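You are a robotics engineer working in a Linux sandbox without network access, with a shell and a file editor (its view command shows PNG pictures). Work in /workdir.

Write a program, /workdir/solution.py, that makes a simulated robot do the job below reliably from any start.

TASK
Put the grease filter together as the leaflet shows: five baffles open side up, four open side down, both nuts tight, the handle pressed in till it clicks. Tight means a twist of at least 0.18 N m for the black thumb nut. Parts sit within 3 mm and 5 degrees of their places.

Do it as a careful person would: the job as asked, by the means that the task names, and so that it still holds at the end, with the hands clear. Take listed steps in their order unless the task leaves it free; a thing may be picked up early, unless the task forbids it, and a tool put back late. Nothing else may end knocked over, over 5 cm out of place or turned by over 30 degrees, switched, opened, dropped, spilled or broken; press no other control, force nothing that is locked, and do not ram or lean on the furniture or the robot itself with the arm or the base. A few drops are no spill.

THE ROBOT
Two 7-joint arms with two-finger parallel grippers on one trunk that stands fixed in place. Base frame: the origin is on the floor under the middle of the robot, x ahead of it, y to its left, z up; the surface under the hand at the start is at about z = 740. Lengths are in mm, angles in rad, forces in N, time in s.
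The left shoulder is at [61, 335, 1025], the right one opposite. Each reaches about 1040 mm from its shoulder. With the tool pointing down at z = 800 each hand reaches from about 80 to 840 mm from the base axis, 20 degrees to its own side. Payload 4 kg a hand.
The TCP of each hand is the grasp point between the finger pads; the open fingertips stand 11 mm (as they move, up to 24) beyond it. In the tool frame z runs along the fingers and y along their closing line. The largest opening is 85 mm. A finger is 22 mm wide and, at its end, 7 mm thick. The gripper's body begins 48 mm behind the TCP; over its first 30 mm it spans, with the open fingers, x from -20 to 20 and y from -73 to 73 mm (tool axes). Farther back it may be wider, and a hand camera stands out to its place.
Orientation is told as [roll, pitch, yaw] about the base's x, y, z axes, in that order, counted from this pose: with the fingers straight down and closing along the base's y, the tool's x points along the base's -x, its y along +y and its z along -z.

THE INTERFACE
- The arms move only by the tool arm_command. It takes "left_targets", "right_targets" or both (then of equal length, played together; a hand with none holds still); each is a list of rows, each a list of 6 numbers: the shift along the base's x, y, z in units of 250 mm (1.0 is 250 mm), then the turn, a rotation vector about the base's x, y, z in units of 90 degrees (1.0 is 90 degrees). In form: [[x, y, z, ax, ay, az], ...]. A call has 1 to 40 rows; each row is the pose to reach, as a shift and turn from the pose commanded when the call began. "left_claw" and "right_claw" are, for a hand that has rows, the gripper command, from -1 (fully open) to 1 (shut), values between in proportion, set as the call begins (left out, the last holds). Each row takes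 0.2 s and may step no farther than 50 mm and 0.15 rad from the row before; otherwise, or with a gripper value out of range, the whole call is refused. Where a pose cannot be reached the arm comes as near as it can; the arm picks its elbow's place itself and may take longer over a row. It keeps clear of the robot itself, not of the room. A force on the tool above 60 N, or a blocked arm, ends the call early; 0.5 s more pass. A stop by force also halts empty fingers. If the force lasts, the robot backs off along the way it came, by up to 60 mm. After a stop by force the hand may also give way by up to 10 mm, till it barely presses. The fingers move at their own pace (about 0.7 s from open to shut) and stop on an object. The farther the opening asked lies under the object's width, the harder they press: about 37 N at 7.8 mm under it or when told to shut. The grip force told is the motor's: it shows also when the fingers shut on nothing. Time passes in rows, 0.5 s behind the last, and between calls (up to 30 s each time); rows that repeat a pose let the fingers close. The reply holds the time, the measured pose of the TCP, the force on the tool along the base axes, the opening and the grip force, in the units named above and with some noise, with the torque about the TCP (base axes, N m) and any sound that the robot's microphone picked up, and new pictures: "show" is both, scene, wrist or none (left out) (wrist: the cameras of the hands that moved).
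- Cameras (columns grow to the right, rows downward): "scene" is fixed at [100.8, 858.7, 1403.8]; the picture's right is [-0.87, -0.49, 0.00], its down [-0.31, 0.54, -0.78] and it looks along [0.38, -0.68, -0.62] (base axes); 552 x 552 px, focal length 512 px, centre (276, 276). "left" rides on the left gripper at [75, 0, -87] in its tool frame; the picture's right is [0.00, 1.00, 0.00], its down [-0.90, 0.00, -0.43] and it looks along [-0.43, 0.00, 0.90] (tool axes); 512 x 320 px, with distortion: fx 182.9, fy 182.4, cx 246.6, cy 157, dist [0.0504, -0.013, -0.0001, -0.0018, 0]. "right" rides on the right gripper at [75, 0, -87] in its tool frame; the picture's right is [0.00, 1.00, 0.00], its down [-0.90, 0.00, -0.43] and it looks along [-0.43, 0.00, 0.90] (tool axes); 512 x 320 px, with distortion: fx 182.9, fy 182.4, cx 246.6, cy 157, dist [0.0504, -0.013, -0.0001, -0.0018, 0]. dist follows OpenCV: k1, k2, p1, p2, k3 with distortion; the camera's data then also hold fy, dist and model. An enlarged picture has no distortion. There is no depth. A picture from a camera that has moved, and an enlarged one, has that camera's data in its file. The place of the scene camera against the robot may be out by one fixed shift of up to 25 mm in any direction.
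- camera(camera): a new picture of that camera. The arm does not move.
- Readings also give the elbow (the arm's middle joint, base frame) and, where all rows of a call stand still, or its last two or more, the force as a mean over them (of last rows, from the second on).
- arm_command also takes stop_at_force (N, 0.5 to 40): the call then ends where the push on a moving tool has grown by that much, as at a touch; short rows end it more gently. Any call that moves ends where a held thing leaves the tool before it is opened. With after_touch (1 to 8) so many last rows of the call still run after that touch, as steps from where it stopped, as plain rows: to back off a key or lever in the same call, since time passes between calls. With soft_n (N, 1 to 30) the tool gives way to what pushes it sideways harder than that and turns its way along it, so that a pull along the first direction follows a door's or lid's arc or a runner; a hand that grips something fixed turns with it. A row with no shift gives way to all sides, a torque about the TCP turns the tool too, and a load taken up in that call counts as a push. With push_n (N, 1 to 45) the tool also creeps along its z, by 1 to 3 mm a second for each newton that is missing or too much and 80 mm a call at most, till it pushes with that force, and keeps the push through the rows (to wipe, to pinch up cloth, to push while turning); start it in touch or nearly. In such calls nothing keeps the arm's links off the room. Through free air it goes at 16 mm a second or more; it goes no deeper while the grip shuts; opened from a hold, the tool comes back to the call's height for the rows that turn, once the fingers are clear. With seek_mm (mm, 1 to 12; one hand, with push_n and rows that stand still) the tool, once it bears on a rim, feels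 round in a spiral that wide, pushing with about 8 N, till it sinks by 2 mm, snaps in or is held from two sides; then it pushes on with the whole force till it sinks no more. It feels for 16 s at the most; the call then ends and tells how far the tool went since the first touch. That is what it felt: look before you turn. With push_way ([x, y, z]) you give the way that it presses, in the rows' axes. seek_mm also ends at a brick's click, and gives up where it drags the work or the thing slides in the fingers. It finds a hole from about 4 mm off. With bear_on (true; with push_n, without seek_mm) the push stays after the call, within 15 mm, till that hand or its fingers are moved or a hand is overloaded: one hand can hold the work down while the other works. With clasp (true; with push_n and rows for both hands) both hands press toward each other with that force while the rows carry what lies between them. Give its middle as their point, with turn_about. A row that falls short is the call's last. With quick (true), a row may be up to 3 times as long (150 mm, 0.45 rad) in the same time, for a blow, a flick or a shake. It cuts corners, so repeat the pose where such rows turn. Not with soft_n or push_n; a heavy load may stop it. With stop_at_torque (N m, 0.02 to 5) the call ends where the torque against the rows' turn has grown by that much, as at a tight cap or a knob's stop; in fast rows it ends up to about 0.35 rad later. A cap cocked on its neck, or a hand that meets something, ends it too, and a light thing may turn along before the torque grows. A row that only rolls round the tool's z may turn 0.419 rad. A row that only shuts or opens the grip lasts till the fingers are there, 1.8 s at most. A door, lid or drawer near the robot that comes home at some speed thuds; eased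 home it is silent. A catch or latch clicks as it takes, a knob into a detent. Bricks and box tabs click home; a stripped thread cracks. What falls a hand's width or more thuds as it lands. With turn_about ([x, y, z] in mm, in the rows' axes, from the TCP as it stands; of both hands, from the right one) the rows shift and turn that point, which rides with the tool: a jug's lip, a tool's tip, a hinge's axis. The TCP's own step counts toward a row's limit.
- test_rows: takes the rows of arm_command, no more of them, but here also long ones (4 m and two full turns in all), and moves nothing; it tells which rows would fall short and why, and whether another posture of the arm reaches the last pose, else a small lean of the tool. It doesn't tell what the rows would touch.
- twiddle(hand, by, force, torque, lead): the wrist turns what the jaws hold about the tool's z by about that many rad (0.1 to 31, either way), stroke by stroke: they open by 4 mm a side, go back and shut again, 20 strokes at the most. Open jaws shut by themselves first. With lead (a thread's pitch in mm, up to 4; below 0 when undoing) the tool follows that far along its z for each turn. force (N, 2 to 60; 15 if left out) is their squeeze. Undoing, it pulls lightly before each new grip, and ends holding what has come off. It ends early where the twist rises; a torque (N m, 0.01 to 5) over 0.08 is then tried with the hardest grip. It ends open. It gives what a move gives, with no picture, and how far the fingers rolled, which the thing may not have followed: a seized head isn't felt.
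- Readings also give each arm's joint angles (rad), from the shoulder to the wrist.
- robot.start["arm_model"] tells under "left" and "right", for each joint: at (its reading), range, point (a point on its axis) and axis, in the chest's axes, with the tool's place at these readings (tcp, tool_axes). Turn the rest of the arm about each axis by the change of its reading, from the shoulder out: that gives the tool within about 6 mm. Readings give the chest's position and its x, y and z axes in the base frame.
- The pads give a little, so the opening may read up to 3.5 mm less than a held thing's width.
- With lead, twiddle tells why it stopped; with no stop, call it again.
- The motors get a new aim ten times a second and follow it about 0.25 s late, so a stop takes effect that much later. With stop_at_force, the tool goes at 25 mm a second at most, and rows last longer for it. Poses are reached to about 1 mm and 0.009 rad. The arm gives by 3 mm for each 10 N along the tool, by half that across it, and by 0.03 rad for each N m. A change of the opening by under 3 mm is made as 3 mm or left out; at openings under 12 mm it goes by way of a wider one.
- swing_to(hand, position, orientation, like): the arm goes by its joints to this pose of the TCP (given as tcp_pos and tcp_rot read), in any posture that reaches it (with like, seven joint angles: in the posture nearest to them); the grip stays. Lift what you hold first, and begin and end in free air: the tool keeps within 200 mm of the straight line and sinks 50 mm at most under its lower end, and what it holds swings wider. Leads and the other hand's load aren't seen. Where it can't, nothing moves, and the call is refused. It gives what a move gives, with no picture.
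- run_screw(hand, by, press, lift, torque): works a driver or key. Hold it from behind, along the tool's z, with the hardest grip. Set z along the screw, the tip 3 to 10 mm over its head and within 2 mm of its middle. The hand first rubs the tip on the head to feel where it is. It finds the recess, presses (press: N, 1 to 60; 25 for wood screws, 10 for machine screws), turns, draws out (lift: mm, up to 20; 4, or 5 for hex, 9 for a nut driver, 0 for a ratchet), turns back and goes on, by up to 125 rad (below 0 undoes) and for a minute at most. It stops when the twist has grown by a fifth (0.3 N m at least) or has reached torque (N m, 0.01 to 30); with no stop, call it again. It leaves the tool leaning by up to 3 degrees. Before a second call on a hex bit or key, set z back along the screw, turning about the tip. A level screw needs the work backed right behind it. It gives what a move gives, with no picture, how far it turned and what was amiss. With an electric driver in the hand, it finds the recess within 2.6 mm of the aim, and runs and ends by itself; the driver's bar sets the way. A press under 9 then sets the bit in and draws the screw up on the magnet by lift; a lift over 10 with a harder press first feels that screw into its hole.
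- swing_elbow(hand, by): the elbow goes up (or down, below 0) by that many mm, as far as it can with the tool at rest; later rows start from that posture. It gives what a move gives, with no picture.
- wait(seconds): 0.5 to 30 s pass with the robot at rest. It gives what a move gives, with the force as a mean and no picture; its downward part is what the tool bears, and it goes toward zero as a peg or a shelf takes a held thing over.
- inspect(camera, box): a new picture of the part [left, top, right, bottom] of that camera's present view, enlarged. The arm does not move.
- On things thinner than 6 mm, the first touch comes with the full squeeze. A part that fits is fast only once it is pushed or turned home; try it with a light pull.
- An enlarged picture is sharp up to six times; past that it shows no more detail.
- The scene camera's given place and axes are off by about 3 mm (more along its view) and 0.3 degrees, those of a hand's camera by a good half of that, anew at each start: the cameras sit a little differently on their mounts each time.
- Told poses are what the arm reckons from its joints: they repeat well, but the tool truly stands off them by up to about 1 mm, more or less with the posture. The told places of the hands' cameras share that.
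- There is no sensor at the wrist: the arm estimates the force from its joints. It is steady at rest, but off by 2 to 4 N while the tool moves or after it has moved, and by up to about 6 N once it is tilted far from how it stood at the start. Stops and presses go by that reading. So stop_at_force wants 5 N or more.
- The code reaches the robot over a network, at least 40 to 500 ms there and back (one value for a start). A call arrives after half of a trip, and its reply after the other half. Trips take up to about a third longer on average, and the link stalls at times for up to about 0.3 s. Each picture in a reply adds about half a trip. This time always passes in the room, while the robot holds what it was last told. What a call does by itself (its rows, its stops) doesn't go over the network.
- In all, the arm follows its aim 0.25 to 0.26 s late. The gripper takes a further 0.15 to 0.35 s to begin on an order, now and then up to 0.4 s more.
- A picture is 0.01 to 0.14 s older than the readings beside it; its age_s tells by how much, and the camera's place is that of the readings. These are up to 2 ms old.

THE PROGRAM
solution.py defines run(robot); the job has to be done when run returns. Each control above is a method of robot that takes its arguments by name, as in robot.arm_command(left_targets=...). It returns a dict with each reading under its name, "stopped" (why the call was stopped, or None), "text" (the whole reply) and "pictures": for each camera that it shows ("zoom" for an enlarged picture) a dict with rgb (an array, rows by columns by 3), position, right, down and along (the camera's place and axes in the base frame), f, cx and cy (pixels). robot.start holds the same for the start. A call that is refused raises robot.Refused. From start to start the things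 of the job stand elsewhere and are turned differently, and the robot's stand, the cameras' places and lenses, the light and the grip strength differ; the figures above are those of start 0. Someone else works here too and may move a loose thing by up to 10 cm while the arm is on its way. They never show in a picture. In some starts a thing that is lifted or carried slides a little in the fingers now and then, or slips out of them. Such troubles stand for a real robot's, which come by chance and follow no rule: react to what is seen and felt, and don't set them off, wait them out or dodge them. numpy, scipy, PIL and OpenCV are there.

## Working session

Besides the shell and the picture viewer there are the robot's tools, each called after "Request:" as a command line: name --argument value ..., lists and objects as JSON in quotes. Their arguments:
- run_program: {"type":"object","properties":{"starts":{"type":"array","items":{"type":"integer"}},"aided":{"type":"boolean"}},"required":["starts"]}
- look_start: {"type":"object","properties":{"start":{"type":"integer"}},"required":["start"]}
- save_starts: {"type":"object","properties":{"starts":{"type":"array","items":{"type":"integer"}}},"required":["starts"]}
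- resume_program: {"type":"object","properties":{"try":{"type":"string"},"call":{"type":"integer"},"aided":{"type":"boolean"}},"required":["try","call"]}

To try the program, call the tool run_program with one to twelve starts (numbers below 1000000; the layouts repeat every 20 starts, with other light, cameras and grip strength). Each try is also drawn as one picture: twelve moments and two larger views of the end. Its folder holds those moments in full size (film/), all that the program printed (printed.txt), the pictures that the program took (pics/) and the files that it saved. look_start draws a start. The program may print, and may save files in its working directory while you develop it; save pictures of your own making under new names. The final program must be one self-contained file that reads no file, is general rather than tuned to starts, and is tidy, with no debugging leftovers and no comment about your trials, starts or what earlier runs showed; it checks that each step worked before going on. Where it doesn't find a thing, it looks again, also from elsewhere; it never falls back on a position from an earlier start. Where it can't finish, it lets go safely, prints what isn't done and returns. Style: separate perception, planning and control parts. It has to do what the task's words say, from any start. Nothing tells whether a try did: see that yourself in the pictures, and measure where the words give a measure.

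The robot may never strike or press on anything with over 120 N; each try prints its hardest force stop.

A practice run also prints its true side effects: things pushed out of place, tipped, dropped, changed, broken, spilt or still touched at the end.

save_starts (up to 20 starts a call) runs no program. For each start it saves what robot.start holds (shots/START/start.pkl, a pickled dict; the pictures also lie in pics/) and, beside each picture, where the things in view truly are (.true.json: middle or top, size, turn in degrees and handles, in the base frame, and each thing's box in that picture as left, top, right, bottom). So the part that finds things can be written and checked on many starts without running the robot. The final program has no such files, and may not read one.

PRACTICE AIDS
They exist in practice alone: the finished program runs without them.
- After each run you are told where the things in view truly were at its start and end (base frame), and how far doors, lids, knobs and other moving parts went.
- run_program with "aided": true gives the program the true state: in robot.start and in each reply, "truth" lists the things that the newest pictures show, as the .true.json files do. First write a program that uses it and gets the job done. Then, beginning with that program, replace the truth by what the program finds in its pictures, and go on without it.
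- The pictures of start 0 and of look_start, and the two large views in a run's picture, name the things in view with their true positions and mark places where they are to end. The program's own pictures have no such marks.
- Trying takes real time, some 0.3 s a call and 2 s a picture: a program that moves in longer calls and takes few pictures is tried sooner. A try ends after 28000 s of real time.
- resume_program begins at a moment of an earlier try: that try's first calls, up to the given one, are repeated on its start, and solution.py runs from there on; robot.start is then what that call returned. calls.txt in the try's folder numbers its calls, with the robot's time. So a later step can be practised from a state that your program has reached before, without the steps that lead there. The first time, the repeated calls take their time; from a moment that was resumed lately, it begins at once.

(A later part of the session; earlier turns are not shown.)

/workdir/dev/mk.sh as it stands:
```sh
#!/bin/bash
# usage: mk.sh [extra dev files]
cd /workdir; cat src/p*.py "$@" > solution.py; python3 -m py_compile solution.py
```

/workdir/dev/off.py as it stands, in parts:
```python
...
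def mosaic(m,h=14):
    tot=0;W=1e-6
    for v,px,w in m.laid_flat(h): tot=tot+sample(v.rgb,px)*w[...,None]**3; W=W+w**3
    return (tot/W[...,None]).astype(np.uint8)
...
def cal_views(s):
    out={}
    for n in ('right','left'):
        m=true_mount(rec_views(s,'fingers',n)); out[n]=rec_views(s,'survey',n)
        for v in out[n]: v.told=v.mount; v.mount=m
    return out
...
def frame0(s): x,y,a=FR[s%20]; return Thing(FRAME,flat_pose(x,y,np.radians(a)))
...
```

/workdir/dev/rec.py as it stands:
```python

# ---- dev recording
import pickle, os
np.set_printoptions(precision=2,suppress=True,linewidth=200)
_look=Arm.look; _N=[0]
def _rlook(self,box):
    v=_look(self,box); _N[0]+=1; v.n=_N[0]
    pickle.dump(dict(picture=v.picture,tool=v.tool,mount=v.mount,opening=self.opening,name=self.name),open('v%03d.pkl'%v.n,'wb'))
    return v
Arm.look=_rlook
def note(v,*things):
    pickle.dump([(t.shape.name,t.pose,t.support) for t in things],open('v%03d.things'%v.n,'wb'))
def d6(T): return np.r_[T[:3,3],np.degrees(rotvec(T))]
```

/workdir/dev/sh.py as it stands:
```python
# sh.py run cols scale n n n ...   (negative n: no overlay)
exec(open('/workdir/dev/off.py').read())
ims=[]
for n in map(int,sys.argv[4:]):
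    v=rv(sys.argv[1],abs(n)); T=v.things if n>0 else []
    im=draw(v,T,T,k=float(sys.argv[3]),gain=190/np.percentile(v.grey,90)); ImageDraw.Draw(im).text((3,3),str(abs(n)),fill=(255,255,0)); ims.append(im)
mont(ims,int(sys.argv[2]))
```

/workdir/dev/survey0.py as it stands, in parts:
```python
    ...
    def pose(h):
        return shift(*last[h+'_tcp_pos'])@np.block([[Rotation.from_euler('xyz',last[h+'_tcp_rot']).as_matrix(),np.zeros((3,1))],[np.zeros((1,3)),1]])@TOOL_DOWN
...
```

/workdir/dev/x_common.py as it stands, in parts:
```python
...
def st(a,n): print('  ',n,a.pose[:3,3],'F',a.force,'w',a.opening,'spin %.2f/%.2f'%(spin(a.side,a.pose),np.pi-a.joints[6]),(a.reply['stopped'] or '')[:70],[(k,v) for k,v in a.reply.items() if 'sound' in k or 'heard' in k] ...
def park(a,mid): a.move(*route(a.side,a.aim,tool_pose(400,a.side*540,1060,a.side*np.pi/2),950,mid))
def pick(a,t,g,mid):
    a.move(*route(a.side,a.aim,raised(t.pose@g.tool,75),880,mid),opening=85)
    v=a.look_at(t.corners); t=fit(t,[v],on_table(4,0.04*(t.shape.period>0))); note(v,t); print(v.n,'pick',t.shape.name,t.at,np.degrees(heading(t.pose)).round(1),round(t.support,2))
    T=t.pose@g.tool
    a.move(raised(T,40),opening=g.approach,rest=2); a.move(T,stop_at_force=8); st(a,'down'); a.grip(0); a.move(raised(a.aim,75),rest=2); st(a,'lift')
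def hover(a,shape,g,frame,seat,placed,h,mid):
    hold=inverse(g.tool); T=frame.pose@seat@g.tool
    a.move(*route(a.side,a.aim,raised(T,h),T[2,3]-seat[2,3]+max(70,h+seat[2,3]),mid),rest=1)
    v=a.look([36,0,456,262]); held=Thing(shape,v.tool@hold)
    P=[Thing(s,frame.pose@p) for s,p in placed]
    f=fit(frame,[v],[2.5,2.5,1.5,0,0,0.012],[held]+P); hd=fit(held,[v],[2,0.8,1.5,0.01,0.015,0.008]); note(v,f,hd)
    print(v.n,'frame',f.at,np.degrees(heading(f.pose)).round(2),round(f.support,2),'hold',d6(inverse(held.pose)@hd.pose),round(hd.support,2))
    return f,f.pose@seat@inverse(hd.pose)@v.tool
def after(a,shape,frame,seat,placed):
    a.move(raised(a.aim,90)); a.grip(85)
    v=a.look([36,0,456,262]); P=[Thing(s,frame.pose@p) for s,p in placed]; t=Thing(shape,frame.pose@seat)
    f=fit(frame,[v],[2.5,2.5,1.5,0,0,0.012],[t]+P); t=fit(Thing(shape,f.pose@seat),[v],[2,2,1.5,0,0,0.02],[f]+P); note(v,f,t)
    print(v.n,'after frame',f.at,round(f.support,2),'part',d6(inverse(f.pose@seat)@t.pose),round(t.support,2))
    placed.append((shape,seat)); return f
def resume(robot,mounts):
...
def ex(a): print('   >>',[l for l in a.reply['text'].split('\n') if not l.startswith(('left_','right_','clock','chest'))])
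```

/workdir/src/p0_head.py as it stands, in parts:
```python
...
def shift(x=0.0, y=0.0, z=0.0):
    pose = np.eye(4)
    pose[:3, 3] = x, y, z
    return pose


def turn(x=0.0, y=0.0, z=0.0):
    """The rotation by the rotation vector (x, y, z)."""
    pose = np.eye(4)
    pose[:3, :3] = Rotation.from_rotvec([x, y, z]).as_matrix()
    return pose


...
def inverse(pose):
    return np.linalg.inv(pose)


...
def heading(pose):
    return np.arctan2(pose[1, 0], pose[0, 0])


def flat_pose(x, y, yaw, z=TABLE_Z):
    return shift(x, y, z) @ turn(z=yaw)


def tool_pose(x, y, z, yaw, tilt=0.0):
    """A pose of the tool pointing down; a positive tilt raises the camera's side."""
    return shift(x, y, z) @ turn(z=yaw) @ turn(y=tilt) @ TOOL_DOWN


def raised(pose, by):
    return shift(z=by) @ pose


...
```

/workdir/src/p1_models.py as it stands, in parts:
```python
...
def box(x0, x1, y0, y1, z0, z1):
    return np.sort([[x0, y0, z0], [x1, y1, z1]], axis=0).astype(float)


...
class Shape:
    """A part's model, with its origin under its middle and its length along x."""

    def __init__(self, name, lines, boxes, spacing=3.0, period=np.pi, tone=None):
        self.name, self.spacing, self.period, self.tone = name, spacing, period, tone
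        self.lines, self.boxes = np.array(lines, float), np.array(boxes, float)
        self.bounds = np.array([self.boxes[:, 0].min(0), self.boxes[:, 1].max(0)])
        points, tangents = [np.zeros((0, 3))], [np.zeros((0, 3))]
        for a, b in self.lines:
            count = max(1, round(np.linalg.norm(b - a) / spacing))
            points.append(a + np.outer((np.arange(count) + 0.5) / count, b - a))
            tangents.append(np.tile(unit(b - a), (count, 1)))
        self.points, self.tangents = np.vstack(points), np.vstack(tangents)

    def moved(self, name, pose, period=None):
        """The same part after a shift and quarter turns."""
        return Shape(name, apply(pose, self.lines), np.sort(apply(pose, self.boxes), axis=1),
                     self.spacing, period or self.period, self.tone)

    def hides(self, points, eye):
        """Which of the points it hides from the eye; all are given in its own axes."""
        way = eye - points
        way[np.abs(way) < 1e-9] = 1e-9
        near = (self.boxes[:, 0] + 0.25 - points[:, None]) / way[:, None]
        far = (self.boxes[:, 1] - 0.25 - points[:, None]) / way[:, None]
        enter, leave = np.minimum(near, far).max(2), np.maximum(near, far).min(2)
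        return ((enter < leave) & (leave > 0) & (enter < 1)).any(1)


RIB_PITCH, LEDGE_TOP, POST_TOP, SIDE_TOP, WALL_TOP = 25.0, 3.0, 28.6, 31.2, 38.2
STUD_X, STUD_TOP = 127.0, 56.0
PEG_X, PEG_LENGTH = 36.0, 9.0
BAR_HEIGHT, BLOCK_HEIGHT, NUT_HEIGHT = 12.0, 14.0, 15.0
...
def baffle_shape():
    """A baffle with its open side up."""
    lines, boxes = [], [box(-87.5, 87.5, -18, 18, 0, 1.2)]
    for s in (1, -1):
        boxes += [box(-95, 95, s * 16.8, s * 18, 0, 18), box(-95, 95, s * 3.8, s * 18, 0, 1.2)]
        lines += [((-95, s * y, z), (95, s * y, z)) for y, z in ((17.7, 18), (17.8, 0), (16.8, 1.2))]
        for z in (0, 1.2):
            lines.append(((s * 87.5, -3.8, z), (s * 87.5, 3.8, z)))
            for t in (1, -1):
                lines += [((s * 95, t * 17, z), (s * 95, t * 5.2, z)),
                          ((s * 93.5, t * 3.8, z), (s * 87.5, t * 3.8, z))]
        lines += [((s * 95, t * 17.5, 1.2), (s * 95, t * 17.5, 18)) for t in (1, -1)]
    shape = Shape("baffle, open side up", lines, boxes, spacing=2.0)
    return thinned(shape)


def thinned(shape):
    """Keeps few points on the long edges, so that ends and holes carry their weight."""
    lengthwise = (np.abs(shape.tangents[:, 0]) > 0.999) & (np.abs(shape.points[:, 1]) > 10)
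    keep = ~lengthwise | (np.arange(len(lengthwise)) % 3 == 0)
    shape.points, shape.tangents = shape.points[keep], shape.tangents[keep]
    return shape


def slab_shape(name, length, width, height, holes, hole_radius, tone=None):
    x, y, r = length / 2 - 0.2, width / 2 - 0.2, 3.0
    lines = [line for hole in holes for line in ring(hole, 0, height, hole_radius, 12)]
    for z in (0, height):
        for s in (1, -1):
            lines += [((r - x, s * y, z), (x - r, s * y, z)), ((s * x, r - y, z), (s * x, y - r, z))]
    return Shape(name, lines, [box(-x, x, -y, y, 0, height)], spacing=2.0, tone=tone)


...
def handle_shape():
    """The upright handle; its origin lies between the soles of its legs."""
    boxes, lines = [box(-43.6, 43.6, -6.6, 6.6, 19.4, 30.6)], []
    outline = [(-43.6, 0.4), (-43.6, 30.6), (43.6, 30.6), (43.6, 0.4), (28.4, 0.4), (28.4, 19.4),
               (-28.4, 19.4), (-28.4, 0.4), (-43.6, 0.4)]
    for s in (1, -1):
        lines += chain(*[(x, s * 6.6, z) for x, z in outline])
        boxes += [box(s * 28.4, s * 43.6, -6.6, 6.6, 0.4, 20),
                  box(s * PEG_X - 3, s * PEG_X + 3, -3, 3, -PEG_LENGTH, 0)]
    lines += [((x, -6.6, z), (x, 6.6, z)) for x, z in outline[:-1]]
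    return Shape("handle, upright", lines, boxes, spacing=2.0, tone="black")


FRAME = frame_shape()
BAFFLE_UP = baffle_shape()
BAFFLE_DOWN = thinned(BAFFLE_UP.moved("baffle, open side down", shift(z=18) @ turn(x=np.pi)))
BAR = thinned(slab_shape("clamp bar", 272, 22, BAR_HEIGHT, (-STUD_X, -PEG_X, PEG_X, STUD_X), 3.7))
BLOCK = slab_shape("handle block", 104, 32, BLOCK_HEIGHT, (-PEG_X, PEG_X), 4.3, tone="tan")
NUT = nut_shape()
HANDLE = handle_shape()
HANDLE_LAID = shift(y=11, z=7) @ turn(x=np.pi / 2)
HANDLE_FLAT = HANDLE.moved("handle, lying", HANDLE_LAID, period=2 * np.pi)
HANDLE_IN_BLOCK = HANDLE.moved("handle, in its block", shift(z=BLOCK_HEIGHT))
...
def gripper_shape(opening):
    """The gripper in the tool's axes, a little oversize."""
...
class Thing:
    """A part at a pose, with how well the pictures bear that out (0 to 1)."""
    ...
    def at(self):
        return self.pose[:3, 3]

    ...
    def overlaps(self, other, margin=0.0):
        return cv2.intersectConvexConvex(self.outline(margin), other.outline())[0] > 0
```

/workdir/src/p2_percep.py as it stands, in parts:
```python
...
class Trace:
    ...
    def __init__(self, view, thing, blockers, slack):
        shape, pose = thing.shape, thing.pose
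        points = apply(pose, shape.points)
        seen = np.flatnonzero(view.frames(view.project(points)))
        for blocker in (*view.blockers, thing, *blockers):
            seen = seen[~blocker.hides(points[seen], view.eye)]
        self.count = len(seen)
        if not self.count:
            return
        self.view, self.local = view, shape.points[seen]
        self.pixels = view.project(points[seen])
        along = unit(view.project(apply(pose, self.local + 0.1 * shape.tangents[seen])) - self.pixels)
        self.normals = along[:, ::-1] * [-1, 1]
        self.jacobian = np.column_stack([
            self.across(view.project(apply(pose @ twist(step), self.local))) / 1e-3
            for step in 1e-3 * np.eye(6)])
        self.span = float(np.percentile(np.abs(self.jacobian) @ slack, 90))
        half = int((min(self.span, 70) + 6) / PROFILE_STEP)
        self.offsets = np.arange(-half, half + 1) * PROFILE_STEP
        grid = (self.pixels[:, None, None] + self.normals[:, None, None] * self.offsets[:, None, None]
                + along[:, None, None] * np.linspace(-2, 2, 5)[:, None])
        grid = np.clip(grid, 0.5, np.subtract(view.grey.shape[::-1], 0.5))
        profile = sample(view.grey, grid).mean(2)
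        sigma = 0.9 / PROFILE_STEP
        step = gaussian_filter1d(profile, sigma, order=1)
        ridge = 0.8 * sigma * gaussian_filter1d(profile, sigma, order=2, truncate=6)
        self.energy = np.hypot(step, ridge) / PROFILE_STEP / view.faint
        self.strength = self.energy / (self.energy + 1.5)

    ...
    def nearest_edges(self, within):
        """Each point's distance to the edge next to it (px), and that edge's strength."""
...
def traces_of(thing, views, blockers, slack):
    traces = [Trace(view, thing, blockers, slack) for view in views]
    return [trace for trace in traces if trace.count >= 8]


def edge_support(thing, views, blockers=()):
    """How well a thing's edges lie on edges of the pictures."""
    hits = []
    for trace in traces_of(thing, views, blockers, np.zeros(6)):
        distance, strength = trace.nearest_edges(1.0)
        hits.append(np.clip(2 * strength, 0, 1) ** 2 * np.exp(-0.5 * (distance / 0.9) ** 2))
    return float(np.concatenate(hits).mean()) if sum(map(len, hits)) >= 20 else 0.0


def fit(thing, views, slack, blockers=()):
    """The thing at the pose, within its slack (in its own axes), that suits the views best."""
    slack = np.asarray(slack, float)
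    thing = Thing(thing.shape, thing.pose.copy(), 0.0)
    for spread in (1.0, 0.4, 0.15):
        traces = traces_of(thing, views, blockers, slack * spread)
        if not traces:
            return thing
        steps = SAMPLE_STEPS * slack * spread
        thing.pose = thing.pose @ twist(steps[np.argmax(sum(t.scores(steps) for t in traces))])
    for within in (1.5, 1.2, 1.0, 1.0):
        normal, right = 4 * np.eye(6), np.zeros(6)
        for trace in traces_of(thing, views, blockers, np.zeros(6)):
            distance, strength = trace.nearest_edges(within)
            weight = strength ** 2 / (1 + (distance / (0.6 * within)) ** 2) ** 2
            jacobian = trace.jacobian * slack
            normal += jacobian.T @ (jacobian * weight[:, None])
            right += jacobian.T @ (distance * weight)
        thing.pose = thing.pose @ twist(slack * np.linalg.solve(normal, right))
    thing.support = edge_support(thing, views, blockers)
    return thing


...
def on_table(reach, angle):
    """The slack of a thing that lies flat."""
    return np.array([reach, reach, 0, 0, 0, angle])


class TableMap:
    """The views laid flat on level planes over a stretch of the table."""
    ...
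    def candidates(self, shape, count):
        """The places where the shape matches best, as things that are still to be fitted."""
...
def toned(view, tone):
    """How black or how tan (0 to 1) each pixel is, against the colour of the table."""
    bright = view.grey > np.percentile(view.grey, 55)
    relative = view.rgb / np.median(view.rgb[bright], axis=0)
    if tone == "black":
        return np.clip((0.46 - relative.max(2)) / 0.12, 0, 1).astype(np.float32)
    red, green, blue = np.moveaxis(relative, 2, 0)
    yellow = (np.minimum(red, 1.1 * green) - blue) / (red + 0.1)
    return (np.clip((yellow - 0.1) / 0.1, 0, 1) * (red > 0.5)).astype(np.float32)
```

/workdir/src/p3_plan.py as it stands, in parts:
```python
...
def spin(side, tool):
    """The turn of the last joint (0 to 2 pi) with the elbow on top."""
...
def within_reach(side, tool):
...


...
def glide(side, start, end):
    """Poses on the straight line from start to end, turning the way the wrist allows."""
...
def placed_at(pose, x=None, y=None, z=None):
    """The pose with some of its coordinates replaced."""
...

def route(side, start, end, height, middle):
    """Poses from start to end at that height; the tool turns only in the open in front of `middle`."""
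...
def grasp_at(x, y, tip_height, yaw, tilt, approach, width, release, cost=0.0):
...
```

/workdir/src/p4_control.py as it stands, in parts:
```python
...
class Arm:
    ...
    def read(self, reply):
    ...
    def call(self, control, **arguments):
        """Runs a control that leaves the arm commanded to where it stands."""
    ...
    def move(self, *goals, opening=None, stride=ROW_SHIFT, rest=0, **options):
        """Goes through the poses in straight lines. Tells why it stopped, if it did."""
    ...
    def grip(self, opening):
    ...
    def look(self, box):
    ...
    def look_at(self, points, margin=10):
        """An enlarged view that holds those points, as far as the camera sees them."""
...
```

View /workdir/v/a.png

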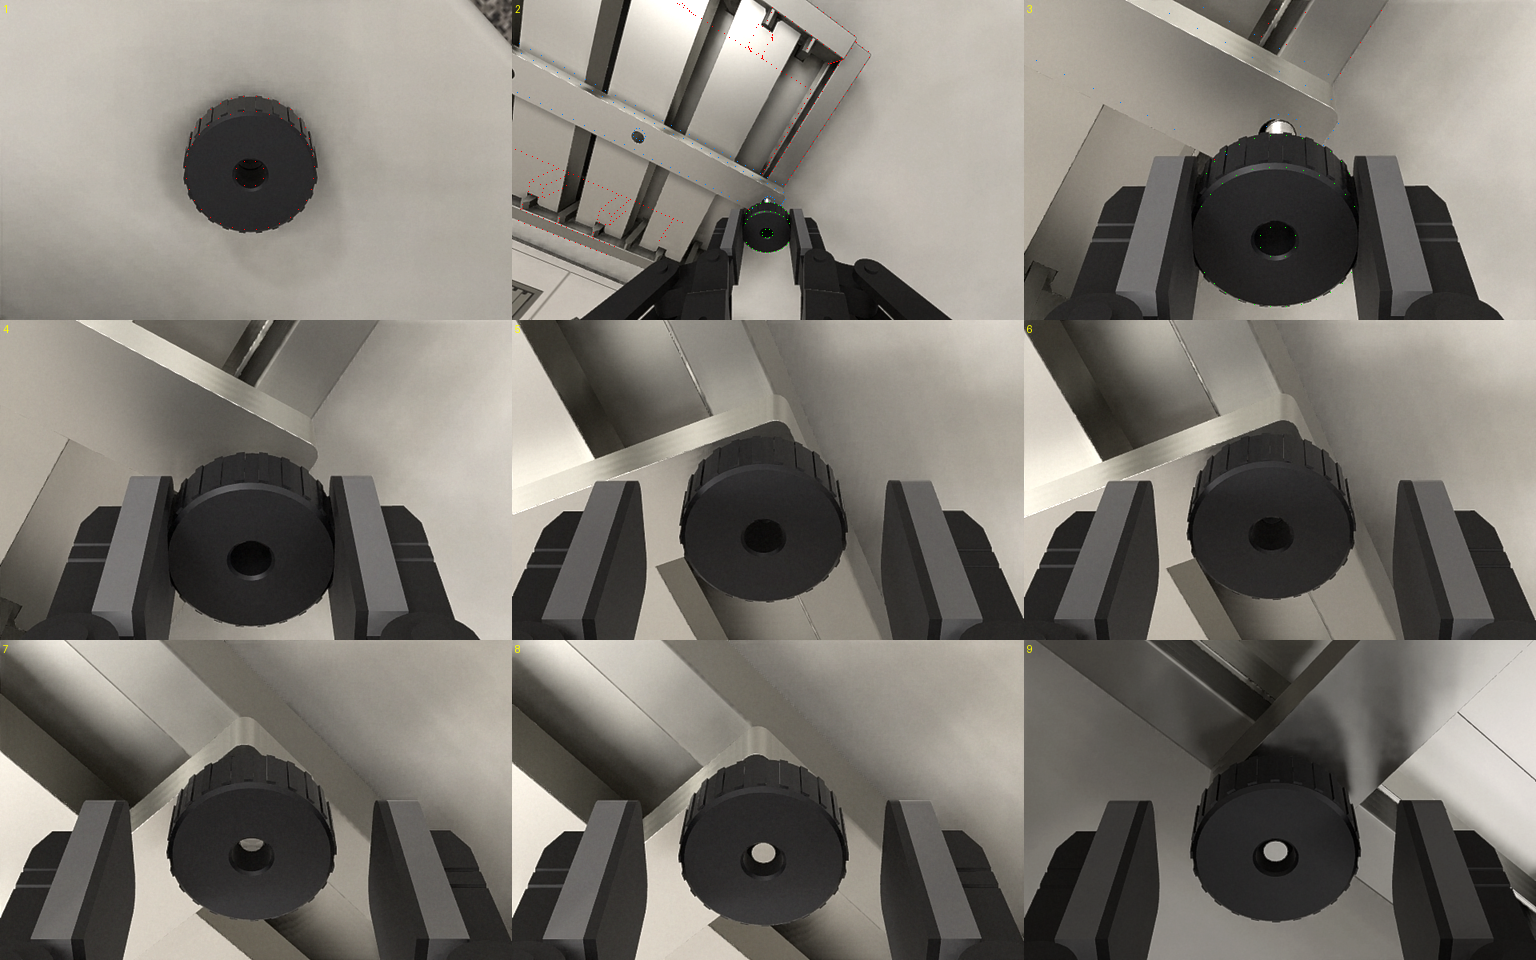

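```bash
cd /workdir; cat > dev/x_nut.py <<'E'
def run(robot):
    arms=resume(robot,{'right':[78.29,-2.03,-89.62],'left':[75.57,0.13,-90.74]}); L,R=arms['left'],arms['right']; r=np.radians
    frame=Thing(FRAME,flat_pose(547.3,76.6,r(96.1))); mid=frame.at
    placed=[(BAFFLE_UP,shift(k,0,3)@turn(z=np.pi/2)) for k in (-100,-50,50,100)]+[(BAFFLE_DOWN,shift(k,0,11.8)@turn(z=np.pi/2)) for k in (-75,-25,25,75)]+[(BAR,shift(z=SIDE_TOP))]
    L.move(raised(L.aim,70)); park(L,mid)
    g=grasp_at(0,0,3,0,0,42,28,38)
    pick(R,Thing(NUT,flat_pose(351,-151,r(-30))),g,mid)
    seat=shift(-127,0,STUD_TOP)@turn(z=r(-96-5))
    T=frame.pose@seat@g.tool
    R.move(*route(-1,R.aim,raised(T,25),850,mid),rest=1)
    P=[Thing(s,frame.pose@p) for s,p in placed]
    v=R.look([36,0,456,262]); held=Thing(NUT,v.tool@inverse(g.tool)); f=fit(frame,[v],[2.5,2.5,0,0,0,0.012],[held]+P); note(v,f,held,*P); print(f.at,f.support)
    v=R.look([187,135,307,210]); hd=fit(held,[v],[2,1,1.5,0,0,0]);note(v,f,hd,*P); print(d6(inverse(held.pose)@hd.pose),hd.support)
    T=f.pose@seat@inverse(hd.pose)@v.tool
    R.move(raised(T,5)); R.move(raised(T,-10),stop_at_force=5); st(R,'touch %s'%d6(inverse(T)@R.pose))
    tot=0
    for k in range(30):
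        R.call('twiddle',hand='right',by=1.8,lead=1.0,torque=0.25); tot+=R.reply['fingers rolled']
        if k<3 or R.reply['stopped']: st(R,'tw %s'%d6(inverse(T)@R.pose)); ex(R); print(R.reply['clock'],tot)
        if R.reply['stopped']: break
        R.move(placed_at(T,*R.pose[:3,3]))
    for tq in (0.25,0.35,0.5):
        R.move(placed_at(T,*R.pose[:3,3]))
        R.call('twiddle',hand='right',by=1.5,lead=1.0,torque=tq);st(R,'tw %s'%d6(inverse(T)@R.pose)); ex(R)
    R.move(placed_at(T,*R.pose[:3,3])); R.grip(0); R.move(rest=3); print(R.reply['right_ft_torque'])
    for k in range(8):
        R.move(R.aim@turn(z=0.01),rest=2); print(k,R.reply['right_ft_torque'],R.reply['right_tcp_rot'])
    R.grip(40); R.move(raised(R.aim,70))
    # handle
    R.move(*route(-1,R.aim,tool_pose(362,2,850,r(-30)),880,mid),opening=85)
    v=R.look_at(Thing(HANDLE_FLAT,flat_pose(362,2,r(35))).corners,20)
    h=max([fit(Thing(HANDLE_FLAT,flat_pose(362,2,r(a))),[v],on_table(4,0.06)) for a in (35,215)],key=lambda t:t.support); note(v,h); print(h.at,np.degrees(heading(h.pose)),h.support)
    g=grasp_at(36,5,2,-np.pi/2,0,28,16,28)
    pick(R,h,g,mid)
    for yaw in (0,np.pi):
        H=flat_pose(430,0,yaw,940); TA=H@inverse(HANDLE_LAID)@g.tool
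        if TA[1,2]>0: break
    print('A',within_reach(-1,TA),spin(-1,TA),spin(-1,R.aim))
    R.move(placed_at(R.aim,z=950)); R.move(*glide(-1,R.aim,TA),rest=1); st(R,'turned'); print(R.joints)
    gb=grasp_at(0,0,19.5,yaw,0,30,14,30)
    L.move(*route(1,L.aim,raised(H@gb.tool,60),1060,mid),opening=85); st(L,'over')
    t=Thing(HANDLE,R.pose@inverse(g.tool)@HANDLE_LAID); v=L.look_at(t.corners); f=fit(t,[v],[3,3,3,0.03,0.03,0.03],[Thing(gripper_shape(16),R.pose)]); note(v,f); print(d6(inverse(t.pose)@f.pose),f.support)
    T=f.pose@gb.tool
    L.move(raised(T,25),opening=30,rest=2); L.move(T,stop_at_force=8); st(L,'down'); L.grip(0); st(L,'grip'); R.grip(30); st(R,'open'); R.move(R.aim@shift(z=-70)); 
    L.move(rest=1); st(L,'held')
    R.move(*glide(-1,R.aim,tool_pose(400,-400,1000,-np.pi/2)))
    placed+=[(NUT,shift(s*127,0,43.2)) for s in (1,-1)]
    seat=shift(z=43.2)@turn(z=yaw)
    frame,T=hover(L,HANDLE,gb,frame,seat,placed,16,mid)
    L.move(raised(T,13)); L.move(raised(T,-3),stop_at_force=6); st(L,'touch %s'%d6(inverse(T)@L.pose)); ex(L)
    for F in (12,18,24,30,36):
        L.move(push_n=F,rest=6); st(L,'push %s'%d6(inverse(T)@L.pose)); ex(L)
    L.grip(30); after(L,HANDLE,frame,seat,placed)
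E
dev/mk.sh dev/rec.py dev/x_common.py dev/x_nut.py
```

```text
(no output)
```

Request:
resume_program --try "runs/012_start8" --call 189

```text
start 8: the program ran to its end; ended at 927 s after 112 calls; force stops 0; side effects: none; picture: runs/013_start8/film.png
truly, at the start (base frame, mm): filter frame middle [546.0, 78.0, 768.0], turned -84.0 degrees; steel baffle middle [566.0, 270.0, 749.0], turned -86.0 degrees; steel baffle middle [565.0, 330.0, 749.0], turned -90.0 degrees; steel baffle middle [558.0, 389.0, 749.0], turned -93.0 degrees; steel baffle middle [580.0, 454.0, 749.0], turned -89.0 degrees; steel baffle middle [592.0, 614.0, 749.0], turned 72.0 degrees; steel baffle middle [514.0, -109.0, 749.0], turned -89.0 degrees; steel baffle middle [595.0, -163.0, 749.0], turned -90.0 degrees; steel baffle middle [617.0, -245.0, 749.0], turned -89.0 degrees; steel baffle middle [534.0, -361.0, 749.0], turned -90.0 degrees; clamp bar middle [392.0, 389.0, 746.0], turned -78.0 degrees; black thumb nut middle [357.0, 142.0, 747.0], turned -143.0 degrees; black thumb nut middle [351.0, -151.0, 747.0], turned -164.0 degrees; black filter handle middle [362.0, 2.0, 747.0], turned -145.0 degrees; handle block middle [400.0, -250.0, 747.0], turned -90.0 degrees; leaflet middle [814.0, 203.0, 873.0], turned -88.0 degrees
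truly, at the end (base frame, mm): filter frame middle [547.0, 76.0, 768.0], turned -84.0 degrees; steel baffle middle [557.0, -24.0, 752.0], turned -84.0 degrees; steel baffle middle [536.0, 176.0, 752.0], turned -84.0 degrees; steel baffle middle [552.0, 26.0, 752.0], turned -84.0 degrees; steel baffle middle [541.0, 125.0, 752.0], turned -84.0 degrees; steel baffle middle [592.0, 614.0, 749.0], turned 72.0 degrees; steel baffle middle [538.0, 151.0, 761.0], turned -84.0 degrees; steel baffle middle [544.0, 101.0, 761.0], turned -84.0 degrees; steel baffle middle [548.0, 52.0, 761.0], turned -84.0 degrees; steel baffle middle [555.0, 2.0, 761.0], turned -84.0 degrees; clamp bar middle [547.0, 75.0, 777.0], turned -84.0 degrees; black thumb nut middle [534.0, 202.0, 790.0], turned 122.0 degrees; black thumb nut middle [560.0, -50.0, 790.0], turned 93.0 degrees; black filter handle middle [547.0, 75.0, 794.0], turned -84.0 degrees; handle block middle [400.0, -250.0, 747.0], turned -90.0 degrees; leaflet middle [814.0, 203.0, 873.0], turned -88.0 degrees
n [334.8 -24.6 765.6] F [-0.7  1.4  0.9] w 28.4 spin 4.95/4.69  []
   lift [334.7 -24.6 841.9] F [ 0.4  0.8 -1.7] w 16.1 spin 4.95/4.74  []
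A True 3.090634301792415 4.94657271869704
   turned [394.5 -19.  946.3] F [-1.7 -0.3  2.6] w 16.1 spin 3.09/3.09  []
[-0.02  0.98 -0.02  2.22 -1.57  1.55  0.05]
   over [ 429.9    0.6 1045. ] F [ 0.1 -1.1 -0.7] w 85.1 spin 0.74/1.04  []
[ 0.82  1.98  2.56  2.15 -1.79  0.42] 0.8663960278783288
   down [430.9  -0.1 987. ] F [-0.3  1.2  1.2] w 30.4 spin 0.70/1.05  []
   grip [431.1   0.7 986.8] F [0.5 2.7 2.2] w 14.1 spin 0.69/1.04  []
   open [394.4 -19.  945.9] F [-0.6 -0.7  2.4] w 29.9 spin 3.09/3.10  []
   held [430.8   0.1 987.1] F [-0.3  0.9  1.9] w 14.1 spin 0.69/1.04  []
7 frame [548.98  77.48 740.14] 96.0 0.83 hold [-0.63  0.35 -2.03 -0.66  0.73 -0.4 ] 0.86
   touch [ 0.19 -0.48 -8.52  0.14 -0.04  0.2 ] [548.5  77.3 837.9] F [0.5 0.  0.2] w 14.1 spin 2.16/2.31 stopped in row 1 (left hand): the force on the tool changed by as much []
   >> ["left joints allow a turn about the tool's z of: [2.793, -4.712]", 'stops so far: 1, the hardest at 71 N', "stopped in row 1 (left hand): the force on the tool changed by as much as was asked; the commanded pose now lies on the row's line, as far along as the tool got"]
   push [ 0.1  -0.58 -8.22  0.26  0.36  0.19] [548.6  77.4 837.6] F [-2.1  2.  11.3] w 14.1 spin 2.16/2.31  []
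   >> ["left joints allow a turn about the tool's z of: [2.793, -4.712]", 'stops so far: 1, the hardest at 71 N']
   push [-0.08 -0.8  -8.02  0.25  0.71  0.3 ] [548.8  77.6 837.4] F [-3.9  3.8 17.7] w 14.1 spin 2.15/2.31  []
   >> ["left joints allow a turn about the tool's z of: [2.793, -4.712]", 'stops so far: 1, the hardest at 71 N']
   push [1.28 0.47 1.08 0.26 0.48 0.3 ] [547.8  76.  828.3] F [-7.6  2.7 24.9] w 14.1 spin 2.15/2.31  [('heard', 'snap')]
   >> ["left joints allow a turn about the tool's z of: [2.793, -4.712]", 'heard: snap', 'stops so far: 1, the hardest at 71 N']
   push [1.28 0.47 1.08 0.31 0.48 0.3 ] [547.8  76.  828.3] F [-8.8  3.4 30.7] w 14.1 spin 2.16/2.31  []
   >> ["left joints allow a turn about the tool's z of: [2.793, -4.712]", 'stops so far: 1, the hardest at 71 N']
   push [1.28 0.48 1.18 0.31 0.37 0.31] [547.8  76.  828.2] F [-10.3   4.3  35.5] w 14.1 spin 2.16/2.31  []
   >> ["left joints allow a turn about the tool's z of: [2.793, -4.712]", 'stops so far: 1, the hardest at 71 N']
8 after frame [548.89  76.12 738.78] 0.8 part [ 0.67  0.01 -0.24  0.    0.    0.09] 0.95
```

```bash
cd /workdir; head -34 runs/013_start8/printed.txt | cut -c1-230; python3 dev/sh.py 013_start8 3 1 2 3 5 6 7 8
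```

```text
1 pick nut [ 350.05 -149.99  740.  ] -30.0 0.51
   down [ 350.1 -150.   766.7] F [0.4 0.  0.5] w 42.5 spin 1.10/1.39  []
   lift [ 349.8 -150.   842.3] F [0.2 0.8 0.1] w 27.3 spin 1.10/1.31  []
[545.53  77.52 740.  ] 0.7042769844284986
[ 0.6  -0.16  0.9  -0.    0.    0.  ] 0.6606924404237877
   touch [-0.11 -0.39  1.   -0.11  0.29 -0.12] [557.7 -49.  821.2] F [-0.8  0.   1.7] w 27.3 spin 0.61/0.83 stopped in row 1 (right hand): the force on the tool changed by as muc []
   tw [ -0.63   0.46   1.5   -0.34   0.1  102.96] [558.3 -48.2 820.7] F [-0.4  0.8 -0.5] w 41.1 spin 2.41/2.44  []
   >> ['stops so far: 1, the hardest at 71 N', 'fingers rolled: 1.798', 'strokes: 2']
582.5 1.798
   tw [ -2.59  -0.06   0.9   -0.03  -0.15 103.18] [560.2 -48.9 821.3] F [0.3 0.9 0.5] w 41.6 spin 2.42/2.50  []
   >> ['stops so far: 1, the hardest at 71 N', 'fingers rolled: 1.798', 'strokes: 2']
593.5 3.596
   tw [ -2.21  -1.4    1.2   -0.04   0.36 103.13] [559.7 -50.2 821. ] F [-0.9  1.1  0.1] w 41.1 spin 2.40/2.51  []
   >> ['stops so far: 1, the hardest at 71 N', 'fingers rolled: 1.798', 'strokes: 2']
604.8 5.394
   tw [-2.49 -2.28  4.1  -0.28 -0.03 12.49] [559.9 -51.1 818.1] F [-0.6  1.9  0.7] w 41.6 spin 0.82/1.21 the twist at the wrist rose to the torque asked for []
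   >> ['stops so far: 1, the hardest at 71 N', 'fingers rolled: 0.035', 'strokes: 2', 'stopped: the twist at the wrist rose to the torque asked for']
834.7 39.59100000000002
   tw [-2.6  -2.37  1.3   0.01  0.17  0.17] [560.  -51.2 820.9] F [-0.1  0.7 -0.3] w 0.0 spin 0.61/1.02 the jaws are shut, and hold nothing []
   >> ['stops so far: 1, the hardest at 71 N', 'fingers rolled: 0.0', 'strokes: 0', 'stopped: the jaws are shut, and hold nothing']
   tw [-2.71 -2.46  1.3   0.01  0.17  0.17] [560.1 -51.3 820.9] F [ 0.1  0.6 -0.7] w 0.0 spin 0.61/1.02 the jaws are shut, and hold nothing []
   >> ['stops so far: 1, the hardest at 71 N', 'fingers rolled: 0.0', 'strokes: 0', 'stopped: the jaws are shut, and hold nothing']
   tw [-2.7  -2.36  1.3   0.41 -0.23 -0.35] [560.1 -51.2 820.9] F [ 0.3  0.4 -0.6] w 0.0 spin 0.61/1.02 the jaws are shut, and hold nothing []
   >> ['stops so far: 1, the hardest at 71 N', 'fingers rolled: 0.0', 'strokes: 0', 'stopped: the jaws are shut, and hold nothing']
[0.01, -0.11, -0.06]
0 [-0.14, 0.07, -0.04] [0.005, -0.004, -0.103]
1 [-0.18, 0.26, -0.02] [0.005, -0.004, -0.112]
2 [-0.19, 0.23, -0.08] [0.005, -0.003, -0.121]
3 [-0.24, 0.12, -0.06] [0.005, -0.003, -0.129]
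4 [-0.27, 0.06, -0.01] [0.006, -0.005, -0.138]
5 [-0.31, 0.01, -0.03] [0.005, -0.004, -0.152]
6 [-0.33, 0.17, -0.03] [0.005, -0.003, -0.16]
7 [-0.3, 0.16, 0.03] [0.005, -0.004, -0.169]
[361.12   3.11 740.  ] -144.77718684981593 0.6672169428174304
```

View /workdir/v/a.png

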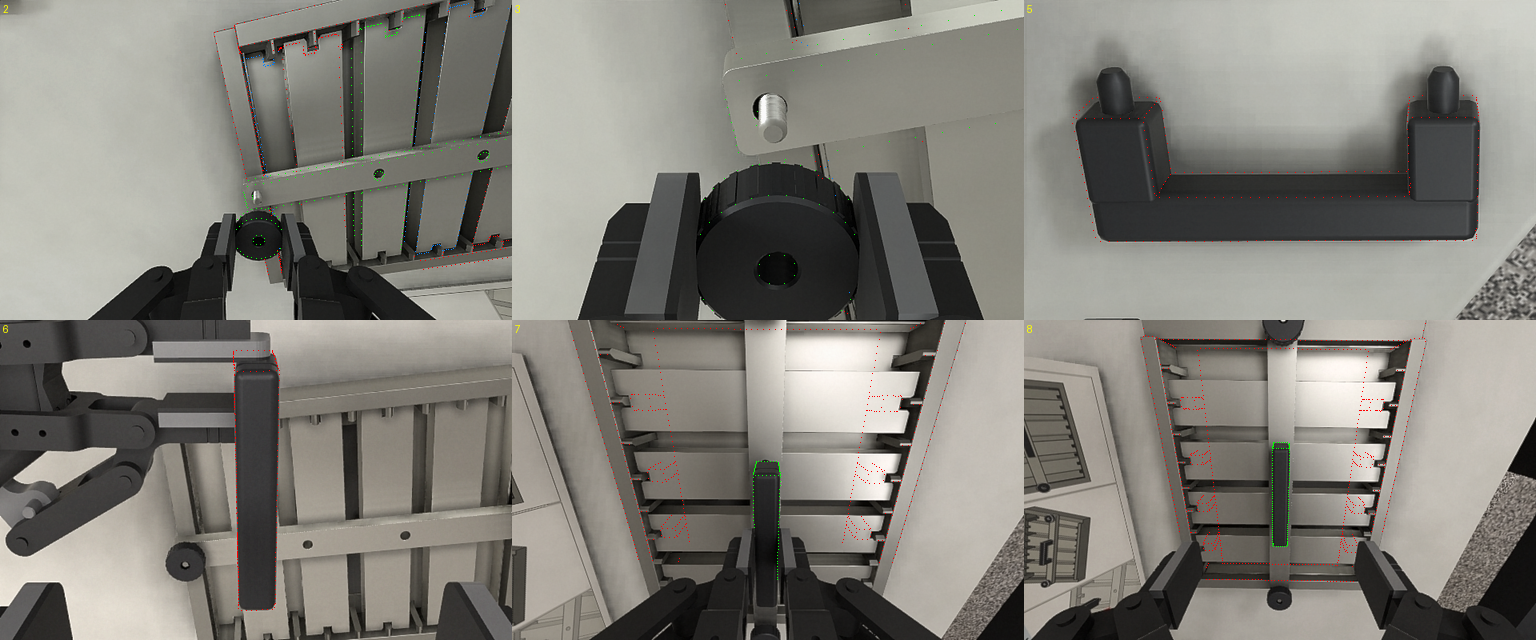

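```bash
cd /workdir; python3 - <<'E'
p='src/p1_models.py'; s=open(p).read()
s=s.replace('''        self.points, self.tangents = np.vstack(points), np.vstack(tangents)

''','''        points, tangents = np.vstack(points), np.vstack(tangents)
        side = (np.abs(tangents[:, 0]) > 0.999) & (np.abs(points[:, 1]) > 0.55 * self.bounds[1, 1])
        keep = ~side | (np.arange(len(side)) % thinning == 0)
        self.points, self.tangents = points[keep], tangents[keep]
        self.groups = np.where(side, points[:, 1] > 0, 2 + (points[:, 0] > 0))[keep]

''')
s=s.replace('''    """A part's model, with its origin under its middle and its length along x."""

    def __init__(self, name, lines, boxes, spacing=3.0, period=np.pi, tone=None):
        self.name, self.spacing, self.period, self.tone = name, spacing, period, tone
''','''    """A part's model, with its origin under its middle and its length along x.

    Its edge points fall into four groups, two sides and two ends; the sides may be thinned out.
    It looks the same after a turn by its period.
    """

    def __init__(self, name, lines, boxes, spacing=2.0, thinning=1, period=np.pi, tone=None):
        self.name, self.spacing, self.thinning, self.period, self.tone = name, spacing, thinning, period, tone
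''')
s=s.replace("self.spacing, period or self.period, self.tone)","self.spacing, self.thinning, period or self.period, self.tone)")
a=s.index('    shape = Shape("baffle, open side up"'); b=s.index('def slab_shape')
s=s[:a]+'    return Shape("baffle, open side up", lines, boxes, thinning=3)\n\n\n'+s[b:]
s=s.replace("[box(-x, x, -y, y, 0, height)], spacing=2.0, tone=tone)","[box(-x, x, -y, y, 0, height)], thinning=3, tone=tone)")
s=s.replace('thinned(BAFFLE_UP.moved("baffle, open side down", shift(z=18) @ turn(x=np.pi)))','BAFFLE_UP.moved("baffle, open side down", shift(z=18) @ turn(x=np.pi))')
s=s.replace('thinned(slab_shape("clamp bar", 272, 22, BAR_HEIGHT, (-STUD_X, -PEG_X, PEG_X, STUD_X), 3.7))','slab_shape("clamp bar", 272, 22, BAR_HEIGHT, (-STUD_X, -PEG_X, PEG_X, STUD_X), 3.7)')
s=s.replace('boxes, spacing=2.0, tone="black")','boxes, tone="black")')
open(p,'w').write(s)
p='src/p2_percep.py'; s=open(p).read()
s=s.replace("        self.view, self.local = view, shape.points[seen]\n","        self.local, self.groups = shape.points[seen], shape.groups[seen]\n")
s=s.replace('''        step = gaussian_filter1d(profile, sigma, order=1)
''','''        step = gaussian_filter1d(profile, sigma, order=1)
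        step -= gaussian_filter1d(step, 3 * sigma)
''')
a=s.index('def edge_support'); b=s.index('def fit(')
s=s[:a]+'''def edge_support(thing, views, blockers=()):
    """How well a thing's edges lie on edges of the pictures; each side and end that shows must."""
    sums, counts = np.zeros(4), np.zeros(4)
    for trace in traces_of(thing, views, blockers, np.zeros(6)):
        distance, strength = trace.nearest_edges(1.0)
        hits = np.clip(2 * strength, 0, 1) ** 2 * np.exp(-0.5 * (distance / 0.9) ** 2)
        sums += np.bincount(trace.groups, hits, 4)
        counts += np.bincount(trace.groups, minlength=4)
    shown = counts >= 8
    return float(np.prod(sums[shown] / counts[shown]) ** (1 / shown.sum())) if counts.sum() >= 32 else 0.0


'''+s[b:]
s=s.replace("np.clip((0.46 - relative.max(2)) / 0.12, 0, 1)","np.clip((0.6 - relative.max(2)) / 0.16, 0, 1)")
open(p,'w').write(s)
E
cat > dev/t8.py <<'E'
exec(open('/workdir/dev/off.py').read())
ims=[]
for s in map(int,sys.argv[1:]):
    C=cal_views(s); V=C['left']+C['right']; m=TableMap(V,(120,-620),(940,760)); t0=time.time()
    fr=fit(frame0(s),V,on_table(7,0.04))
    im=Image.fromarray(mosaic(m)); d=ImageDraw.Draw(im); print('start',s,round(fr.support,2))
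    for sh,n,N in ((BAFFLE_UP,14,5),(BAFFLE_DOWN,9,4),(BAR,3,1),(NUT,6,2),(HANDLE_FLAT,3,1),(HANDLE_IN_BLOCK,2,1),(BLOCK,2,1)):
        cs=[c for c in m.candidates(sh,60) if not c.overlaps(fr,-3)][:n]; F=[]
        for c in cs:
            f=fit(c,V,on_table(5,5/np.abs(sh.bounds[:,:2]).max()*(sh.period>0)),[fr]); f.c=c.support; F.append(f)
        F.sort(key=lambda f:-f.support); K=[]
        for f in F:
            if not any(f.overlaps(k,-2) for k in K): K.append(f)
        print('  %-22s'%sh.name,*['%s%.2f/%.2f(%d,%d)'%('| '*(i==N),f.c,f.support,*f.at[:2]) for i,f in enumerate(K[:N+2])])
    print('  %.0f s'%(time.time()-t0))
E
python3 dev/t8.py 0 1 2 5 6 7
```

```text
start 0 0.7
  baffle, open side up   0.43/0.78(458,211) 0.39/0.76(531,375) 0.42/0.66(515,292) 0.47/0.59(532,-207) 0.50/0.57(533,-463) | 0.50/0.55(522,-279) 0.42/0.53(483,-354)
  baffle, open side down 0.72/0.96(522,-279) 0.69/0.95(532,-463) 0.69/0.91(531,-207) 0.70/0.82(484,-354) | 0.32/0.63(514,292) 0.33/0.59(599,477)
  clamp bar              0.70/0.74(312,436)
  nut                    0.83/0.91(351,-227) 0.88/0.75(325,106) | 0.79/0.50(530,-608) 0.64/0.47(423,-605)
  handle, lying          0.77/0.82(291,-242) | 0.41/0.46(925,242)
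  handle, in its block   0.54/0.39(757,67) | 0.67/0.23(285,-242)
  handle block           0.90/0.77(351,-348)
  19 s
start 1 0.74
  baffle, open side up   0.59/0.81(516,167) 0.52/0.80(519,225) 0.52/0.77(522,394) 0.47/0.75(510,509) 0.52/0.67(553,294) | 0.46/0.52(517,-350) 0.41/0.49(491,-214)
  baffle, open side down 0.42/0.78(519,225) 0.57/0.77(585,-456) 0.45/0.72(516,167) 0.54/0.71(492,-215) | 0.62/0.65(517,-350) 0.40/0.64(522,394)
  clamp bar              0.80/0.81(348,300)
  nut                    0.93/0.91(284,-323) 0.91/0.80(356,-93) | 0.73/0.57(843,-3) 0.66/0.44(425,-605)
  handle, lying          0.83/0.75(334,-453) | 0.44/0.14(901,206)
  handle, in its block   0.56/0.33(505,-314)
  handle block           0.91/0.71(352,-349)
  18 s
start 2 0.68
  baffle, open side up   0.54/0.76(473,554) 0.42/0.73(618,244) 0.44/0.72(563,454) 0.43/0.71(549,389) 0.45/0.70(545,323) | 0.51/0.58(548,-265) 0.41/0.47(540,-188)
  baffle, open side down 0.61/0.88(546,-265) 0.59/0.79(539,-188) 0.44/0.67(679,-345) 0.44/0.64(561,454) | 0.60/0.63(517,-111) 0.34/0.62(547,390)
  clamp bar              0.76/0.81(360,332)
  nut                    0.86/0.84(350,-147) 0.91/0.68(379,100) | 0.65/0.50(870,82) 0.62/0.37(817,11)
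  handle, lying          0.89/0.76(416,-372) | 0.53/0.33(595,-539)
  handle, in its block   0.58/0.47(582,-573)
  handle block           0.92/0.78(401,-250) | 0.89/0.42(556,-567)
  19 s
start 5 0.76
  baffle, open side up   0.49/0.77(565,364) 0.56/0.77(571,451) 0.57/0.72(599,189) 0.46/0.70(598,97) 0.47/0.69(612,296) | 0.53/0.56(538,-517) 0.51/0.53(529,-262)
  baffle, open side down 0.69/0.94(537,-517) 0.65/0.88(528,-262) 0.52/0.80(612,-402) 0.60/0.76(575,-345) | 0.39/0.57(563,364) 0.42/0.56(608,297)
  clamp bar              0.78/0.79(374,273)
  nut                    0.85/0.82(397,-145) 0.94/0.78(424,69) | 0.70/0.65(908,142) 0.56/0.37(833,19)
  handle, lying          0.47/0.38(830,-65) | 0.44/0.35(835,55)
  handle, in its block   0.78/0.77(377,-407) | 0.57/0.29(826,44)
  handle block           0.49/0.55(377,-408)
  19 s
start 6 0.69
  baffle, open side up   0.57/0.75(406,593) 0.51/0.74(457,473) 0.50/0.69(484,398) 0.51/0.69(458,274) 0.54/0.62(500,338) | 0.57/0.58(501,-253) 0.48/0.53(479,-190)
  baffle, open side down 0.70/0.82(501,-253) 0.63/0.78(479,-190) 0.70/0.74(402,-98) 0.59/0.72(485,-364) | 0.37/0.66(458,473) 0.36/0.60(484,398)
  clamp bar              0.81/0.79(272,364)
  nut                    0.83/0.85(315,139) 0.93/0.83(339,-20) | 0.59/0.40(246,-176) 0.57/0.37(481,-502)
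  handle, lying          0.86/0.66(230,-146) | 0.54/0.41(358,-578) 0.53/0.33(831,257)
  handle, in its block   0.70/0.33(258,-135) | 0.71/0.29(800,262)
  handle block           0.91/0.69(299,-248) | 0.80/0.38(503,-565)
  19 s
start 7 0.61
  baffle, open side up   0.41/0.80(553,272) 0.49/0.77(489,509) 0.49/0.77(545,204) 0.45/0.72(565,340) 0.40/0.62(661,515) | 0.44/0.53(490,-170) 0.52/0.52(562,-242)
  baffle, open side down 0.52/0.93(672,-308) 0.63/0.93(602,-398) 0.72/0.92(560,-241) 0.63/0.89(491,-170) | 0.37/0.70(489,509) 0.33/0.65(551,272)
  clamp bar              0.74/0.79(369,262)
  nut                    0.91/0.78(533,395) 0.84/0.59(343,-108) | 0.64/0.43(585,-558) 0.63/0.43(386,-407)
  handle, lying          0.87/0.80(418,-408) | 0.45/0.40(598,-585) 0.46/0.35(461,-584)
  handle, in its block   0.58/0.38(578,-583) | 0.56/0.32(474,-584)
  handle block           0.90/0.92(402,-300) | 0.48/0.39(557,-585)
  19 s
```

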